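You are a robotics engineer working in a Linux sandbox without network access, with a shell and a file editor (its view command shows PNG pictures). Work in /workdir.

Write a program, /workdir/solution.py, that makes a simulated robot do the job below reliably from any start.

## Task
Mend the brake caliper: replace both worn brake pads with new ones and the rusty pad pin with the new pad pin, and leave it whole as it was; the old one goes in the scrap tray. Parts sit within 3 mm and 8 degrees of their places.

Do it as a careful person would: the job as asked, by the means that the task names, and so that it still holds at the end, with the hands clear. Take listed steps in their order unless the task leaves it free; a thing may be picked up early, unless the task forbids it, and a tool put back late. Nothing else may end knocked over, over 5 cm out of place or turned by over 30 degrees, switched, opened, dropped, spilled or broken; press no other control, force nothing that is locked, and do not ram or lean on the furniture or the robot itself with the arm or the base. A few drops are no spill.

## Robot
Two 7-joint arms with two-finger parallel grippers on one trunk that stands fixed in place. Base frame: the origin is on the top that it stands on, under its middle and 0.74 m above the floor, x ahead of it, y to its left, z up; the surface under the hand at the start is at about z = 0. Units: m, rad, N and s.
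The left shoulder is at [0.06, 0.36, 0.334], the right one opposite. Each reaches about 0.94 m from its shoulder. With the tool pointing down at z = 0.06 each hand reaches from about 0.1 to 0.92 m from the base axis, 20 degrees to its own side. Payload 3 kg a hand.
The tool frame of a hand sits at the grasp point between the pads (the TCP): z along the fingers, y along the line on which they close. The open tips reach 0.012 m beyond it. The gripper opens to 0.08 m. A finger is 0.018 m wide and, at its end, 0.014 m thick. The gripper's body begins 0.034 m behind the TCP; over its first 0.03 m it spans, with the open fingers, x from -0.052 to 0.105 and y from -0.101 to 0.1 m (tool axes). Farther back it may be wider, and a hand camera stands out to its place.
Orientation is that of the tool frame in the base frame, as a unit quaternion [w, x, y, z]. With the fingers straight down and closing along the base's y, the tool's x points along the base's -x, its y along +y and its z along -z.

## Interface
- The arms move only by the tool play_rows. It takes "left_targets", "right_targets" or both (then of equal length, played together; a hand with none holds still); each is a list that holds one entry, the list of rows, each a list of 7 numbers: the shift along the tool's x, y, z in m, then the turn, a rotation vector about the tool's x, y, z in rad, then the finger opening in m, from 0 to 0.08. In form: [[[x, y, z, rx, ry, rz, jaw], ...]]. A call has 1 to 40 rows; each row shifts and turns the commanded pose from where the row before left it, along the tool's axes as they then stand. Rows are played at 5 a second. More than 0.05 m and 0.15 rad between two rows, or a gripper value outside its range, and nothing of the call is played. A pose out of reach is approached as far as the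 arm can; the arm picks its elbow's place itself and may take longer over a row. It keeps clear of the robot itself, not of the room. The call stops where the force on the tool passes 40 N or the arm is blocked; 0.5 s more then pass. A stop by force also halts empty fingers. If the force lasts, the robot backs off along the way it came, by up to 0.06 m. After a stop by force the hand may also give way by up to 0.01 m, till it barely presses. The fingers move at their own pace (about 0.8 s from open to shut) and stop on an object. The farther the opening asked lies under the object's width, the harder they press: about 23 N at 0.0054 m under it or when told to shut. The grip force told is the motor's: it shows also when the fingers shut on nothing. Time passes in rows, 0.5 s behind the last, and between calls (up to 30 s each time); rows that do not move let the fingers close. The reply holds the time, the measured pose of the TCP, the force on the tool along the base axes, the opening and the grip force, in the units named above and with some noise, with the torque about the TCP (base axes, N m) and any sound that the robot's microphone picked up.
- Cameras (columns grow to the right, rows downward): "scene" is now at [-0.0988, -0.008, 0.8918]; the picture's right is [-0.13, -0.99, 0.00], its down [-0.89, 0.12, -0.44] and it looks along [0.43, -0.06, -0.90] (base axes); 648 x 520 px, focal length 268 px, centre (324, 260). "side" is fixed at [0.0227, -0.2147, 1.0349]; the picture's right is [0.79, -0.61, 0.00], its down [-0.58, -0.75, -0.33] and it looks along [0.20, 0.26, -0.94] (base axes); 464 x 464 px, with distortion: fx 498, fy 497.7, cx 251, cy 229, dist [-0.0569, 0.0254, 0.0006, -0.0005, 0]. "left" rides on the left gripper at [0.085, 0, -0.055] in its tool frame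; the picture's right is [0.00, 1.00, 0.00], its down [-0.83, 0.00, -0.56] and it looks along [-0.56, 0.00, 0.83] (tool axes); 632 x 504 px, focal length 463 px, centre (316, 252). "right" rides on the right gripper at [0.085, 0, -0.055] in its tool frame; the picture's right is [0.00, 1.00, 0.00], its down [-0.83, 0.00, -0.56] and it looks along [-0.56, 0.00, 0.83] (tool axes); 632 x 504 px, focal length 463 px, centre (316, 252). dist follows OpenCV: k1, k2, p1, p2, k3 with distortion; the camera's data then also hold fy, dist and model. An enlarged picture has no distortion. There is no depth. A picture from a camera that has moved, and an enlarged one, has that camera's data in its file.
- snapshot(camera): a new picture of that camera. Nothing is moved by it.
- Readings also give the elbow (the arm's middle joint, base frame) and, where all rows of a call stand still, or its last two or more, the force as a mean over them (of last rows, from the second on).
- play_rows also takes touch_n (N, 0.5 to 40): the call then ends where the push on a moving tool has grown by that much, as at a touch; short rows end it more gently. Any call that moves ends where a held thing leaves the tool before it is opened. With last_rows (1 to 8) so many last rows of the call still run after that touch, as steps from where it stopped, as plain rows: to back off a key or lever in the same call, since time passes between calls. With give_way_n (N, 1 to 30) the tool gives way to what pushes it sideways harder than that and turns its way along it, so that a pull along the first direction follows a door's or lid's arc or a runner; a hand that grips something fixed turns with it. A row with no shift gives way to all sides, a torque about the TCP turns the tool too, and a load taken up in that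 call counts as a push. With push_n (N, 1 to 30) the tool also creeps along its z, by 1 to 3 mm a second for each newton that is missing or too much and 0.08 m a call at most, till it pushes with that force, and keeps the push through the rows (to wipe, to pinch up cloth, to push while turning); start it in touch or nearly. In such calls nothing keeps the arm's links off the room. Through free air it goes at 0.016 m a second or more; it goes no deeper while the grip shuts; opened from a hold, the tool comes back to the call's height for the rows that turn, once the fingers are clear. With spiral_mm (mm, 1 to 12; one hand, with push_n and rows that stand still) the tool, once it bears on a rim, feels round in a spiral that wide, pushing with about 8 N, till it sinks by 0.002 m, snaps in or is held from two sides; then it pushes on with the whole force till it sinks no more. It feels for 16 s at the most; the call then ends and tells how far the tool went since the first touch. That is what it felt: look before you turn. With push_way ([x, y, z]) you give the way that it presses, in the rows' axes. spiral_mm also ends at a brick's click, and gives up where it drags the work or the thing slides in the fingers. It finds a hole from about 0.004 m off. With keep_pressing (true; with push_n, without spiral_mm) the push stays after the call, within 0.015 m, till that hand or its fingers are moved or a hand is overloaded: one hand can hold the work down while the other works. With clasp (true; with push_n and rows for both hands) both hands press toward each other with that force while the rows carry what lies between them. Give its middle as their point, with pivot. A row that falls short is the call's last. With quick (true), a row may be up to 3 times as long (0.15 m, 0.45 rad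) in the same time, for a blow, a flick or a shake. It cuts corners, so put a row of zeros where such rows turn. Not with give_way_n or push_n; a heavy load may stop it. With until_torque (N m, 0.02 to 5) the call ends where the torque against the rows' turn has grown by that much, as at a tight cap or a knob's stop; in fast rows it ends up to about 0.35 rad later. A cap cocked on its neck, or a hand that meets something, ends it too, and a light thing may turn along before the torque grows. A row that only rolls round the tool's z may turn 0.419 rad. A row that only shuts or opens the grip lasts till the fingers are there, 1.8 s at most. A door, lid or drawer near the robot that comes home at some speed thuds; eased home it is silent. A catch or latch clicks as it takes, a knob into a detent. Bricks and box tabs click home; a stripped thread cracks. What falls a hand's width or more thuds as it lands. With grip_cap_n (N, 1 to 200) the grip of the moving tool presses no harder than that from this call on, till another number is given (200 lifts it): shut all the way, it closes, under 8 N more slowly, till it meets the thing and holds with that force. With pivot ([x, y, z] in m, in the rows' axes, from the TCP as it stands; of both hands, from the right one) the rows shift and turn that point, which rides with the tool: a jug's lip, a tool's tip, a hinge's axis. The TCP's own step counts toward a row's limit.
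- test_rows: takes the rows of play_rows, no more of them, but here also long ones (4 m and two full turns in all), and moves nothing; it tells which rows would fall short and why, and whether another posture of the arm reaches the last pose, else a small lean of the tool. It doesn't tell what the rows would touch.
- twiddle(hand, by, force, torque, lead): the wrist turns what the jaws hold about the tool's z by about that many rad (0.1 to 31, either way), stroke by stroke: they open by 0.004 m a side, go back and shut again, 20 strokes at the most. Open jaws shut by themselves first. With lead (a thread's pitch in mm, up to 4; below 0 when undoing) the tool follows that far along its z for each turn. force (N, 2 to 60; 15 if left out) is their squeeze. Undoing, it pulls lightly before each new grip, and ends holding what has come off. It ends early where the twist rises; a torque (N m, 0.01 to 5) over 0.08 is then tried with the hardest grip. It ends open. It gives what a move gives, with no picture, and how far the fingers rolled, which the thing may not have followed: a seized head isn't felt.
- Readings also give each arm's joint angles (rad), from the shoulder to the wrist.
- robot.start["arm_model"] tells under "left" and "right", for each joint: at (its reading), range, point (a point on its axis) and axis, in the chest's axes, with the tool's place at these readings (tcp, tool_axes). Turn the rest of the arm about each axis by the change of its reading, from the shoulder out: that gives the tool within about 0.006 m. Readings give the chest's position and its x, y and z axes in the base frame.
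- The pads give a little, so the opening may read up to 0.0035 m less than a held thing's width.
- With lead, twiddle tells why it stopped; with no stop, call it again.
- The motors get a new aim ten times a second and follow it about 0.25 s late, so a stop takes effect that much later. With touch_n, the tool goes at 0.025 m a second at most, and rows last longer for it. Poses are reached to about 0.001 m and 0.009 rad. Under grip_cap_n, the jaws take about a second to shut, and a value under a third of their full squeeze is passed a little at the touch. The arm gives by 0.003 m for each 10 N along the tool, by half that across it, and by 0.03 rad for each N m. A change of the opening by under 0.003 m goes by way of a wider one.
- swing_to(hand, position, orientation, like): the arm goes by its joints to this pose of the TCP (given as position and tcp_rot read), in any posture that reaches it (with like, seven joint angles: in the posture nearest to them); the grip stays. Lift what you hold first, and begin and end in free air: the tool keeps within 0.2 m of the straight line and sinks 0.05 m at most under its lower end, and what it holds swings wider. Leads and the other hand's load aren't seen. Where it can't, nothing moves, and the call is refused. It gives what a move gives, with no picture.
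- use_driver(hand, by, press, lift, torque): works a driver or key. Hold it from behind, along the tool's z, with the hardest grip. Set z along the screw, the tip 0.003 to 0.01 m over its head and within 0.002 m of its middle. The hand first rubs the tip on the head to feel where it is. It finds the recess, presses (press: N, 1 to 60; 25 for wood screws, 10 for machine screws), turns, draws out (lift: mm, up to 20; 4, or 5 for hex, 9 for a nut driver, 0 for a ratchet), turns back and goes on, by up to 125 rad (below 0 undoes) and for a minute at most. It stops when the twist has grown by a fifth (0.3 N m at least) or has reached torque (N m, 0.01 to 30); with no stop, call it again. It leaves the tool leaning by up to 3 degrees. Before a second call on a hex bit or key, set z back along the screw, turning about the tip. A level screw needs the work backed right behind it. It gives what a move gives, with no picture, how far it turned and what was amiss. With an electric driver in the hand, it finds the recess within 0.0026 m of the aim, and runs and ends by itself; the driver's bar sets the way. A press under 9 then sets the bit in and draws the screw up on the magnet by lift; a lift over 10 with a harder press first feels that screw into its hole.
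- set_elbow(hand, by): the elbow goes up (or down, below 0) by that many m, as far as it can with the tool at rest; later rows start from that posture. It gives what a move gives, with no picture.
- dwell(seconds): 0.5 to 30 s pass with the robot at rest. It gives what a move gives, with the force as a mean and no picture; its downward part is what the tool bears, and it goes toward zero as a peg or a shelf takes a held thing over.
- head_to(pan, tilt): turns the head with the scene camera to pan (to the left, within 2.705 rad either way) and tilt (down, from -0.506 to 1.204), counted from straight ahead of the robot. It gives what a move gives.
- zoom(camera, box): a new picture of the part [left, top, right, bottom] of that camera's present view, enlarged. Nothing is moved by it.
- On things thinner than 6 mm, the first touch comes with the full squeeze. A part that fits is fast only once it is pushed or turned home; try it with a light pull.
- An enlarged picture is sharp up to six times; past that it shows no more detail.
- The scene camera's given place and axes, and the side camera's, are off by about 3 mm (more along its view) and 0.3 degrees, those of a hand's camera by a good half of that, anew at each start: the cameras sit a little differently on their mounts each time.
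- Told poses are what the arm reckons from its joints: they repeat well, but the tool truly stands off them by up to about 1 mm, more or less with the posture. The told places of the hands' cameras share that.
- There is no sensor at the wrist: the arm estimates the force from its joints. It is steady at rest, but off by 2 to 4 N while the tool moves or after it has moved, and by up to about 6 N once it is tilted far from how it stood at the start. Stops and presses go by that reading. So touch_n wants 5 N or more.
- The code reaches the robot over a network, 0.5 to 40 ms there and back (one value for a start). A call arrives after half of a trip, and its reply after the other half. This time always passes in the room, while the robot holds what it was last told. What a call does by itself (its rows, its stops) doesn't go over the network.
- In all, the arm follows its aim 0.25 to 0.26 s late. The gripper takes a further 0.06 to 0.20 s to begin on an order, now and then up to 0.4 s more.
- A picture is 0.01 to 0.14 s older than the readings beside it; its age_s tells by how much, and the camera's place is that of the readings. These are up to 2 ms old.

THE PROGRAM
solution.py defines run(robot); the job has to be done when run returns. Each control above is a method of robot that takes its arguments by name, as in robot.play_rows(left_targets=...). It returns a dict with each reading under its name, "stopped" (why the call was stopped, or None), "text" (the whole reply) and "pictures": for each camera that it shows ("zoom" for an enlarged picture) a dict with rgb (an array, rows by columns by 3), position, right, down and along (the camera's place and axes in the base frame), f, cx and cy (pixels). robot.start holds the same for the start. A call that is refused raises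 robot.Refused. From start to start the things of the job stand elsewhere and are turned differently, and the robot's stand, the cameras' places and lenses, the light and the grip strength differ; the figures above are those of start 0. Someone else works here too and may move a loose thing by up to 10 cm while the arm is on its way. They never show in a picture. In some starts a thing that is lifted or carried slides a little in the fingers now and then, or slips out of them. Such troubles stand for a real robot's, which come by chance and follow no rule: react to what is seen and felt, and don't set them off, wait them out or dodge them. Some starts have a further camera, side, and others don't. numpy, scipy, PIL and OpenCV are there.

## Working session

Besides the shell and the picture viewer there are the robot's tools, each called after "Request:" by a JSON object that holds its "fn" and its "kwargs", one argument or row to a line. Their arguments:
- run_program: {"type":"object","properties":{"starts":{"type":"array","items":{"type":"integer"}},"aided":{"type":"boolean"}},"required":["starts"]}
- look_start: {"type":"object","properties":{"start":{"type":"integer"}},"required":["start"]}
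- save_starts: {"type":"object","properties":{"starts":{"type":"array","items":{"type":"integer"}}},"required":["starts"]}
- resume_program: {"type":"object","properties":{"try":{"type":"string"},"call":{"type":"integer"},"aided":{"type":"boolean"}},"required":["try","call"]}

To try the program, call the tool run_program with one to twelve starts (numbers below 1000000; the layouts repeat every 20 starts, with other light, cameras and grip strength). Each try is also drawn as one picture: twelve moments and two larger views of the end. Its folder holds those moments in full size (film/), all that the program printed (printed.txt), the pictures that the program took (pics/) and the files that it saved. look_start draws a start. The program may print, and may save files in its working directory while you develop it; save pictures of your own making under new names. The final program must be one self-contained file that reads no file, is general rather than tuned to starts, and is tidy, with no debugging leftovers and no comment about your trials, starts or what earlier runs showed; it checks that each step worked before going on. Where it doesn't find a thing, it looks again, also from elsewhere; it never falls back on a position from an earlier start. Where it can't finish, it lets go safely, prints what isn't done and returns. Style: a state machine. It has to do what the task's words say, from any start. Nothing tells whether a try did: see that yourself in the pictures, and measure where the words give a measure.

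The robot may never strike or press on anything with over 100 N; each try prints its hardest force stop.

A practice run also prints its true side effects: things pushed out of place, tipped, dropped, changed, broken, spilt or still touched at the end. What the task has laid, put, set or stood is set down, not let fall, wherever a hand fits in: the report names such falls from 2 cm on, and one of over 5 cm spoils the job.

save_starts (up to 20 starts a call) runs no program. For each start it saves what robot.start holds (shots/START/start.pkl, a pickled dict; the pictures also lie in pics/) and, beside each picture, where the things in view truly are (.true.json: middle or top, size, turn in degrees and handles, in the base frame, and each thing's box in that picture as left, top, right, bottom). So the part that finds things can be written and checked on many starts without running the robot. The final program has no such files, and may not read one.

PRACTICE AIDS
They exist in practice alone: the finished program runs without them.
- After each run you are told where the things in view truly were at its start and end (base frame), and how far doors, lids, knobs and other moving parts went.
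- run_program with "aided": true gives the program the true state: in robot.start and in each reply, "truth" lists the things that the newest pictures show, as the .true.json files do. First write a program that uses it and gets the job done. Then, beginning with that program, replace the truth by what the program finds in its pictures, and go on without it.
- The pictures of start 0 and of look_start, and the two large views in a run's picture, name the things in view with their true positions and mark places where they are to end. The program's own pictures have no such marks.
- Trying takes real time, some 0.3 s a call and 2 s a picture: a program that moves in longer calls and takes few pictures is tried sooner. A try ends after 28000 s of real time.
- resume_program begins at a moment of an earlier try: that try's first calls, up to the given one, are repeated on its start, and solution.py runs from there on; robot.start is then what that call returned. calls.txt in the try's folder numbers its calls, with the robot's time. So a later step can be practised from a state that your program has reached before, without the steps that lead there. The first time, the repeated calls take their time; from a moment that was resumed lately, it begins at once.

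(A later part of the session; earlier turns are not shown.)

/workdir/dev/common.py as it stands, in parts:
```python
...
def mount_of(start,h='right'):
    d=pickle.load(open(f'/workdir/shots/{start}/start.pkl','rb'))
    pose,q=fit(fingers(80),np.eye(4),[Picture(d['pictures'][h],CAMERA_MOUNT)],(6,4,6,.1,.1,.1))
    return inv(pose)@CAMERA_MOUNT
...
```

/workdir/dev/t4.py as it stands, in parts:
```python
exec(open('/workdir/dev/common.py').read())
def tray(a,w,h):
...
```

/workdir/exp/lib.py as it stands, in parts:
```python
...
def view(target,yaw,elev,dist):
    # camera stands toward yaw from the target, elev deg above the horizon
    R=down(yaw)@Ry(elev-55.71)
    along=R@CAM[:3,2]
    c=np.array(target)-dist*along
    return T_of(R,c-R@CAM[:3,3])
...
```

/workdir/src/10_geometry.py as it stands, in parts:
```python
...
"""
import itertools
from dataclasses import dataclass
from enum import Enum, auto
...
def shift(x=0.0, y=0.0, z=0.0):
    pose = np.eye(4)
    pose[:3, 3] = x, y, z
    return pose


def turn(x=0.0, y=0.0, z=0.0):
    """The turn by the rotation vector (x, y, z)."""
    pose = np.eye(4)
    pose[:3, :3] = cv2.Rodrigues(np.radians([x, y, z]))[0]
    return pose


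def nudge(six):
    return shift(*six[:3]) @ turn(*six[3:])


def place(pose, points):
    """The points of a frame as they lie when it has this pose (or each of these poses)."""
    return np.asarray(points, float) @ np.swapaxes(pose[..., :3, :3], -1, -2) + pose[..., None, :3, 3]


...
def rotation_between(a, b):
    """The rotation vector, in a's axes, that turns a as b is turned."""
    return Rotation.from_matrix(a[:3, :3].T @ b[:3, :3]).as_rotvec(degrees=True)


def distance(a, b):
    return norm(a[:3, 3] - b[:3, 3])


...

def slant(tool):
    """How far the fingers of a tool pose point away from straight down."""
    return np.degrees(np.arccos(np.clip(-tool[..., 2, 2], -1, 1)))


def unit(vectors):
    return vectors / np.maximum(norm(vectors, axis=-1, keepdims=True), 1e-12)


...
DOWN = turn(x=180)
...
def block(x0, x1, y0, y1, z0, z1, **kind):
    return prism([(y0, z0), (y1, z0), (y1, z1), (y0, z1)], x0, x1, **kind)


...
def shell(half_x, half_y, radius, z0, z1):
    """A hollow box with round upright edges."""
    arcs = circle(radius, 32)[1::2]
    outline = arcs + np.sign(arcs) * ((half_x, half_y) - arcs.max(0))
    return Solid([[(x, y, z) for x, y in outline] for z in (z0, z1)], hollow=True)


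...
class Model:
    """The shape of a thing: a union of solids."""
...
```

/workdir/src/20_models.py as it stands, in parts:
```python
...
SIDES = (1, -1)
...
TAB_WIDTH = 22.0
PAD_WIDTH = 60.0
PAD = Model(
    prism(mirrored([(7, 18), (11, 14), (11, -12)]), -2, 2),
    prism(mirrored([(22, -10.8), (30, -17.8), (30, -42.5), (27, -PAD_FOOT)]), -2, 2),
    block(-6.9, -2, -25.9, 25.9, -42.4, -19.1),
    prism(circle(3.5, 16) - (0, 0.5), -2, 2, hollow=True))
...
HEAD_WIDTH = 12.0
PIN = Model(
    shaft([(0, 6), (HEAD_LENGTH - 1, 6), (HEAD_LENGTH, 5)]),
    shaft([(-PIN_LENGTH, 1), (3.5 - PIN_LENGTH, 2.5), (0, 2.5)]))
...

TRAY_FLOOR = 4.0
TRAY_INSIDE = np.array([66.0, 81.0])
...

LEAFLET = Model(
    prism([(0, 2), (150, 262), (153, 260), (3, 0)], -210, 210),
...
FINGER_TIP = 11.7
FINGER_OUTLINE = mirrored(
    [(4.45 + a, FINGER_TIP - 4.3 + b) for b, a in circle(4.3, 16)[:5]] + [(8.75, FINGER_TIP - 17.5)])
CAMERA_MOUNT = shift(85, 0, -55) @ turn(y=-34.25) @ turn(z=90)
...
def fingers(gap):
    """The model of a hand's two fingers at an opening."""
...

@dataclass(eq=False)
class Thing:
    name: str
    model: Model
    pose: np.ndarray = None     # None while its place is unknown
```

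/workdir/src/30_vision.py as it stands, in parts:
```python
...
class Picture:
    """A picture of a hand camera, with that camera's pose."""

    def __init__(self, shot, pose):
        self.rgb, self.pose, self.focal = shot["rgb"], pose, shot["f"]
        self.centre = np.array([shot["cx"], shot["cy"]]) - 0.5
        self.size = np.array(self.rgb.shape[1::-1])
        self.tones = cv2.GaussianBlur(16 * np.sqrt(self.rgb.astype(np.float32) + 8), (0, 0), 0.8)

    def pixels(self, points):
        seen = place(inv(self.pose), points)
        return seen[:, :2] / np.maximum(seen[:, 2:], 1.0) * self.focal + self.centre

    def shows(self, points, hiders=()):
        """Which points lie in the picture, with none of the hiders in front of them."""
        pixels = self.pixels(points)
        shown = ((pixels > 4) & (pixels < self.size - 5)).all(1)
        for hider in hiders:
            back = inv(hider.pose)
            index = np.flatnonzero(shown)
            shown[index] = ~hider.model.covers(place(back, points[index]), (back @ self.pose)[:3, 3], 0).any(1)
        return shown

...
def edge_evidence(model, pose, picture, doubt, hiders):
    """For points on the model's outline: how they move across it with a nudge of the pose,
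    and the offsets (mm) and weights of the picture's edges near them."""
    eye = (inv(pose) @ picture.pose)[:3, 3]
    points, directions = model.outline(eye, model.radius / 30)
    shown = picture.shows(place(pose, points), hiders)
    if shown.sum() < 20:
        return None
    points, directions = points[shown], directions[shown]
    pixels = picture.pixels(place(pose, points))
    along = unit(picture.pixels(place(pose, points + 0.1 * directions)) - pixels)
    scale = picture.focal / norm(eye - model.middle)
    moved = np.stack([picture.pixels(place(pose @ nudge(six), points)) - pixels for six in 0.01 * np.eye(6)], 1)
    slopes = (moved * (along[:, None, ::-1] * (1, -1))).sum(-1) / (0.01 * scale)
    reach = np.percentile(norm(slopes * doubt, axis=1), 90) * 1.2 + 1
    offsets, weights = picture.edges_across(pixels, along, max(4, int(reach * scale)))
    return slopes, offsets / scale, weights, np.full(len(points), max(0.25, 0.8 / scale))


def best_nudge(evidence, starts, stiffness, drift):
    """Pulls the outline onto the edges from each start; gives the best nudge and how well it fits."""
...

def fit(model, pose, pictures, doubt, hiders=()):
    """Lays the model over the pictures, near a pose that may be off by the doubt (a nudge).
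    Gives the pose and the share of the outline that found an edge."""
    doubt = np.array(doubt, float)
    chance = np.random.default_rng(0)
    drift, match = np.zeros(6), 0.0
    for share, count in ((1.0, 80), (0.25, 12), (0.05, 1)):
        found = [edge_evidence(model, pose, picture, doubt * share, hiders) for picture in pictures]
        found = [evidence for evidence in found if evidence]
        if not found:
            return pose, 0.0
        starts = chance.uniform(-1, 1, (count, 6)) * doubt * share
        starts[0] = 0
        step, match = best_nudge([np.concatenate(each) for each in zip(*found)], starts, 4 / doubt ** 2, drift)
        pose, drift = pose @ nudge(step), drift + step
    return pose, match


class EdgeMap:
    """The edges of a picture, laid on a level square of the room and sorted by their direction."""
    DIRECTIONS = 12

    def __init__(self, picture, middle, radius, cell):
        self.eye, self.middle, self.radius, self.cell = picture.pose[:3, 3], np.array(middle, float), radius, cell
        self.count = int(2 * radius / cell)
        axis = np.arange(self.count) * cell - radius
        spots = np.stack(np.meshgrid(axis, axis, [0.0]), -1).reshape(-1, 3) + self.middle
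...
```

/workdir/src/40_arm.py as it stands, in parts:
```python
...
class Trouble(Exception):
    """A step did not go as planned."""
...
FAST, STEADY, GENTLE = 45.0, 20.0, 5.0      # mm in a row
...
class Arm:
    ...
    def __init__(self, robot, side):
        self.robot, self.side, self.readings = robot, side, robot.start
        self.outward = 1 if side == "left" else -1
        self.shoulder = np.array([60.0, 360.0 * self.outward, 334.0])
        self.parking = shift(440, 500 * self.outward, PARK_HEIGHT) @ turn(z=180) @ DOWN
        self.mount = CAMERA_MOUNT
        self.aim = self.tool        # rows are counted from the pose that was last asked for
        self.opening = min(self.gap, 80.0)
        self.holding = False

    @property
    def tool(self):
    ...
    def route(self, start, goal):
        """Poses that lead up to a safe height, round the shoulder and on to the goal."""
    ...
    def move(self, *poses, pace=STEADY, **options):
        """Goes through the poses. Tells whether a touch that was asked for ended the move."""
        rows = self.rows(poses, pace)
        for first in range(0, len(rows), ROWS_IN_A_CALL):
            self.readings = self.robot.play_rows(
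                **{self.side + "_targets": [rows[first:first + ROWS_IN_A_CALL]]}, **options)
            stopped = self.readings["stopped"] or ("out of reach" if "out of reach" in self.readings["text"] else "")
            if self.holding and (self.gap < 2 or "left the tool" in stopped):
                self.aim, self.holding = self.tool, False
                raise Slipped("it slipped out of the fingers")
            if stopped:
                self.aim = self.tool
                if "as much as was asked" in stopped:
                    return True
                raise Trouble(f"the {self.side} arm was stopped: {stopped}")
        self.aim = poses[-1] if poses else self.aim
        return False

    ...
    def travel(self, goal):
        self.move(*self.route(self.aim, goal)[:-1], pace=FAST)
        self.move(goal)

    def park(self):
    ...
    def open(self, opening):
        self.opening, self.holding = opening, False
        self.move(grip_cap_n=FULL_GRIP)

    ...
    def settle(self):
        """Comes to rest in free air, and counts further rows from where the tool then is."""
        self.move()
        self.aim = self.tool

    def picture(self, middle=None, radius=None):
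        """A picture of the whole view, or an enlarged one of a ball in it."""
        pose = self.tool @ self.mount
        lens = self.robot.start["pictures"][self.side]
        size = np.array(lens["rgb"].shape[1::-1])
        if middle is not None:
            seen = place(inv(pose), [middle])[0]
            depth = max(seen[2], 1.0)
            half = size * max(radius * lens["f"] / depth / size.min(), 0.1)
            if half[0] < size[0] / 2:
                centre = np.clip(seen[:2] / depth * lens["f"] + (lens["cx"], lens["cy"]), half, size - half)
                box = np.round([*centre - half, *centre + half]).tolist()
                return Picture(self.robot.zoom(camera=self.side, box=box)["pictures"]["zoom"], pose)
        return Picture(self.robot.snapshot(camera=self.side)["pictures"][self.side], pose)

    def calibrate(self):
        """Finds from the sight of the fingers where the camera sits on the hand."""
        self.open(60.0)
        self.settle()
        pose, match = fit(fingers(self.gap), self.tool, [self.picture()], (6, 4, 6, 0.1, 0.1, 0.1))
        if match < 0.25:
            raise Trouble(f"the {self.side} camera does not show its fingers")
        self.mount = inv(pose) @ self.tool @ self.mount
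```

View /workdir/tmp/a.png

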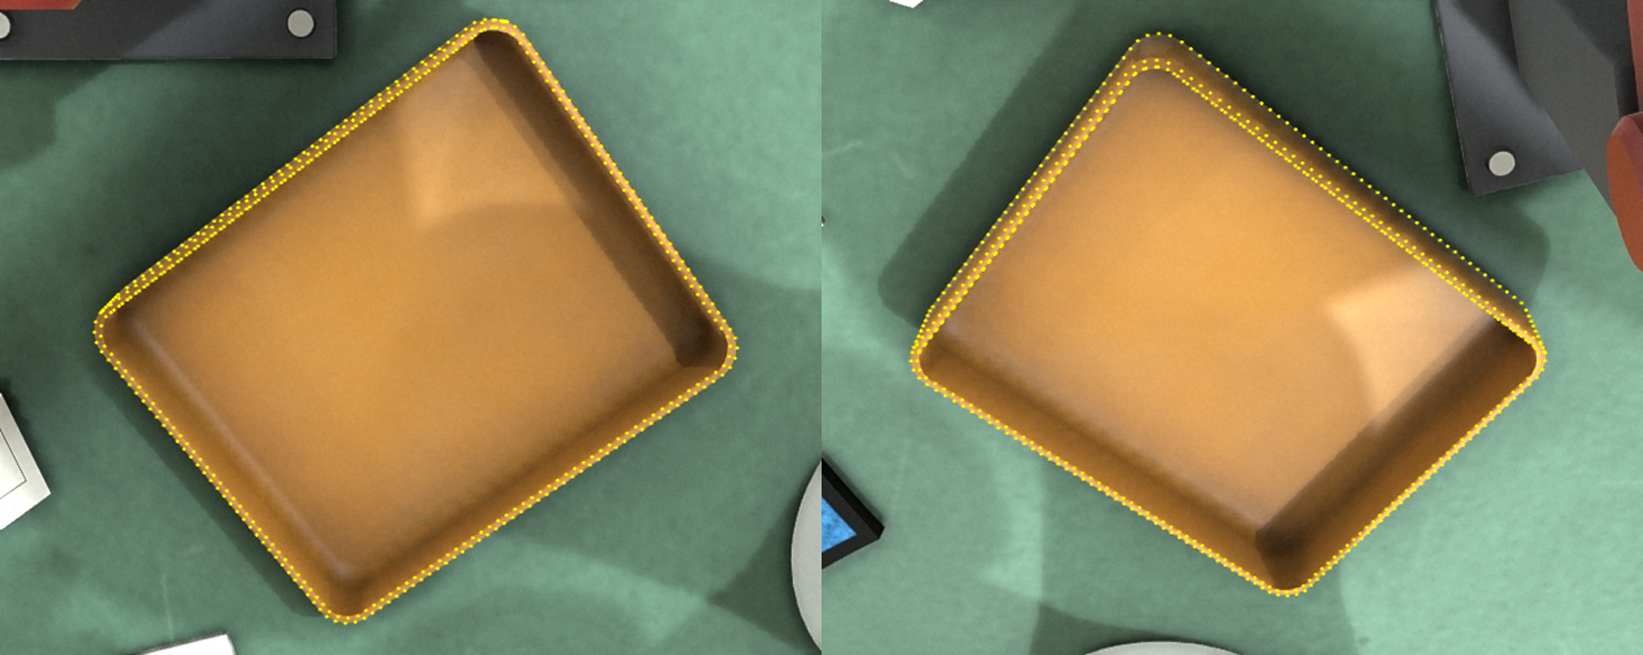

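```bash
cd /workdir && python3 - <<'E'
s=open('src/20_models.py').read()
a=s.index('TRAY_FLOOR = 4.0'); b=s.index('LEAFLET = Model')
s=s[:a]+'''TRAY_FLOOR, TRAY_RIM = 4.0, 30.0
TRAY = Model(
    block(-63, 63, -78, 78, 0, TRAY_FLOOR, rough=True),
    *(block(s * 66, s * 67.2, -78, 78, 0, TRAY_RIM - 1, rough=True) for s in SIDES),
    *(block(-63, 63, s * 81, s * 82.2, 0, TRAY_RIM - 1, rough=True) for s in SIDES),
    shell(70, 85, 11, 3, TRAY_RIM),
    shell(67.5, 82.5, 8.5, TRAY_RIM - 0.1, TRAY_RIM))

'''+s[b:]
s=s[:s.index('@dataclass(eq=False)')]+'''def finger_skin(gap):
    """Points on the two fingers, the same number at any opening."""
    one = np.concatenate([
        [(x, y, z) for x, z in FINGER_OUTLINE + [(0, FINGER_TIP), (-8.75, 1), (8.75, 1)] for y in (0, 5, 10, 14.7)],
        [(x, y, z) for x in (-9.5, 0, 9.5) for y, z in ((18, -11), (21.5, -17), (25, -23), (25, -30))]])
    return np.concatenate([(one + (0, gap / 2, 0)) * (1, s, 1) for s in SIDES])


@dataclass(eq=False)
class Thing:
    name: str
    model: Model
    pose: np.ndarray = None     # where it was last seen


@dataclass(eq=False)
class Part(Thing):
    source: Thing = None        # what it sits in at first,
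    berth: np.ndarray = None    # and its pose in that
    seat: np.ndarray = None     # the pose in the caliper where it is to end; None for scrap
    setbacks: int = 0


@dataclass(eq=False)
class Grip:
    pose: np.ndarray            # of the tool, in the part's frame
    width: float
    cost: float
    proper: bool = False        # the part can be fitted from this grip
    depth: float = 4.0          # how far from the fingertips it is held


def pad_grips():
    """By the edges of the tab; for a pad that lies awkwardly also by its sides or its faces."""
    for flip in (turn(), turn(z=180)):
        for pitch, depth in itertools.product(range(-120, 121, 15), (5.2, 3.0, 1.3)):
            pose = shift(z=3.8 + depth) @ turn(y=pitch) @ shift(x=-2) @ flip @ DOWN @ shift(z=depth - FINGER_TIP)
            hidden = place(inv(pose), [PAD.middle])[0, 0] < -12
            yield Grip(pose, TAB_WIDTH, (5.2 - depth) / 2 + 2 * hidden, True, depth)
        reach = flip @ DOWN @ shift(z=4 - FINGER_TIP)
        for angle in range(0, 360, 15):
            for x in (0, -3):
                yield Grip(shift(x, 0, -30) @ turn(y=angle) @ reach, PAD_WIDTH, 4 - x / 2)
            for x, y, z, width in ((0, 0, 12, 4), (-2.5, -20, -30, 9), (-2.5, 20, -30, 9), (-2.5, 0, -36, 9)):
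                yield Grip(shift(x, y, z) @ turn(x=angle) @ turn(z=90) @ reach, width, 5)


def pin_grips():
    """Across the head, with the shank before the camera; else the other way round or across the shank."""
    for flip, roll, pitch in itertools.product((180, 0), range(-45, 46, 15), range(-90, 91, 15)):
        for x, width, depth, cost in ((10, HEAD_WIDTH, 4.2, 0), (12, HEAD_WIDTH, 2.5, 2), (-12, 5, 3, 4), (-35, 5, 2, 5)):
            pose = shift(x) @ turn(x=roll) @ turn(y=pitch) @ turn(z=flip) @ DOWN @ shift(z=depth - FINGER_TIP)
            yield Grip(pose, width, cost + (flip == 0), x > 0 and flip == 180, depth)


GRIPS = {PAD: list(pad_grips()), PIN: list(pin_grips())}
'''
open('src/20_models.py','w').write(s)

s=open('src/30_vision.py').read()
s=s.replace('''    """A picture of a hand camera, with that camera's pose."""

    def __init__(self, shot, pose):
        self.rgb, self.pose, self.focal = shot["rgb"], pose, shot["f"]
''','''    """A picture of a hand camera, with that camera's pose and the things that ride in front of it."""

    def __init__(self, shot, pose, foreground=()):
        self.rgb, self.focal, self.pose, self.foreground = shot["rgb"], shot["f"], pose, foreground
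''')
s=s.replace("        for hider in hiders:\n","        for hider in (*self.foreground, *hiders):\n")
s=s.replace('''    return slopes, offsets / scale, weights, np.full(len(points), max(0.25, 0.8 / scale))''','''    return (slopes, offsets / scale, weights, np.full(len(points), max(0.25, 0.8 / scale))), shown.mean()''')
s=s.replace('''    and the offsets (mm) and weights of the picture's edges near them."""''','''    and the offsets (mm) and weights of the picture's edges near them. Also the share that is in view."""''')
a=s.index('def fit('); b=s.index('class EdgeMap')
s=s[:a]+'''@dataclass
class Sighting:
    pose: np.ndarray
    match: float = 0.0          # how well the outline in view lies on edges
    in_view: float = 0.0        # the share of the outline that is in view

    @property
    def weight(self):
        return self.match * 1.15 * self.in_view / (self.in_view + 0.15)


def fit(model, pose, pictures, doubt, hiders=()):
    """Lays the model over the pictures, near a pose that may be off by the doubt (a nudge)."""
    doubt = np.array(doubt, float)
    chance = np.random.default_rng(0)
    drift = np.zeros(6)
    for share, count in ((1.0, 80), (0.25, 12), (0.05, 1)):
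        found = list(filter(None, (edge_evidence(model, pose, each, doubt * share, hiders) for each in pictures)))
        if not found:
            return Sighting(pose)
        evidence, in_view = zip(*found)
        starts = chance.uniform(-1, 1, (count, 6)) * doubt * share
        starts[0] = 0
        step, match = best_nudge([np.concatenate(each) for each in zip(*evidence)], starts, 4 / doubt ** 2, drift)
        pose, drift = pose @ nudge(step), drift + step
    return Sighting(pose, match, max(in_view))


'''+s[b:]
open('src/30_vision.py','w').write(s)

s=open('src/40_arm.py').read()
s=s.replace("        self.holding = False\n\n    @property","        self.load = None            # the part in the fingers, with its pose in the tool frame\n\n    @property")
s=s.replace("if self.holding and (","if self.load and (").replace("                self.aim, self.holding = self.tool, False\n","                self.aim = self.tool\n")
s=s.replace("self.opening, self.holding = opening, False","self.opening, self.load = opening, None")
s=s.replace('''        self.move(*self.route(self.aim, goal)[:-1], pace=FAST)
        self.move(goal)
''','''        if distance(self.aim, goal) > 20 or norm(rotation_between(self.aim, goal)) > 10:
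            self.move(*self.route(self.aim, goal)[:-1], pace=FAST)
        if not np.allclose(self.aim, goal):
            self.move(goal)
''')
a=s.index('    def picture(')
s=s[:a]+'''    def picture(self, middle=None, radius=None):
        """A picture of the whole view, or an enlarged one of a ball in it."""
        pose = self.tool @ self.mount
        foreground = [Thing("the fingers", fingers(self.gap), self.tool)]
        lens = self.robot.start["pictures"][self.side]
        size = np.array(lens["rgb"].shape[1::-1])
        if middle is not None:
            seen = place(inv(pose), [middle])[0]
            scale = lens["f"] / max(seen[2], 1.0)
            half = size * max(radius * scale / size.min(), 0.1)
            if half[0] < size[0] / 2:
                centre = np.clip(seen[:2] * scale + (lens["cx"], lens["cy"]), half, size - half)
                box = np.round([*centre - half, *centre + half]).tolist()
                return Picture(self.robot.zoom(camera=self.side, box=box)["pictures"]["zoom"], pose, foreground)
        return Picture(self.robot.snapshot(camera=self.side)["pictures"][self.side], pose, foreground)

    def calibrate(self):
        """Finds from the sight of the fingers where the camera sits on the hand."""
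        for opening in (60.0, 75.0, 40.0):
            self.open(opening)
            self.settle()
            picture = self.picture()
            picture.foreground = ()
            sighting = fit(fingers(self.gap), self.tool, [picture], (7, 5, 7, 0.1, 0.1, 0.1))
            if sighting.match > 0.35:
                self.mount = inv(sighting.pose) @ self.tool @ self.mount
                return
        raise Trouble(f"the {self.side} camera does not show its fingers")
'''
open('src/40_arm.py','w').write(s)
s=open('src/10_geometry.py').read()
s=s.replace("import itertools\n","import heapq\nimport itertools\n")
s=s.replace('''def slant(tool):''','''def tipped(a, b):
    """The rotation vector of the shortest turn from one direction to another."""
    return unit(np.cross(a, b)) * np.degrees(np.arccos(np.clip(unit(a) @ unit(b), -1, 1)))


def slant(tool):''')
open('src/10_geometry.py','w').write(s)
s=open('dev/common.py').read()
s=s.replace("    pose,q=fit(fingers(80),np.eye(4),[Picture(d['pictures'][h],CAMERA_MOUNT)],(6,4,6,.1,.1,.1))","    pose=fit(fingers(80),np.eye(4),[Picture(d['pictures'][h],CAMERA_MOUNT)],(6,4,6,.1,.1,.1)).pose")
open('dev/common.py','w').write(s)
E
```

```text
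(no output)
```

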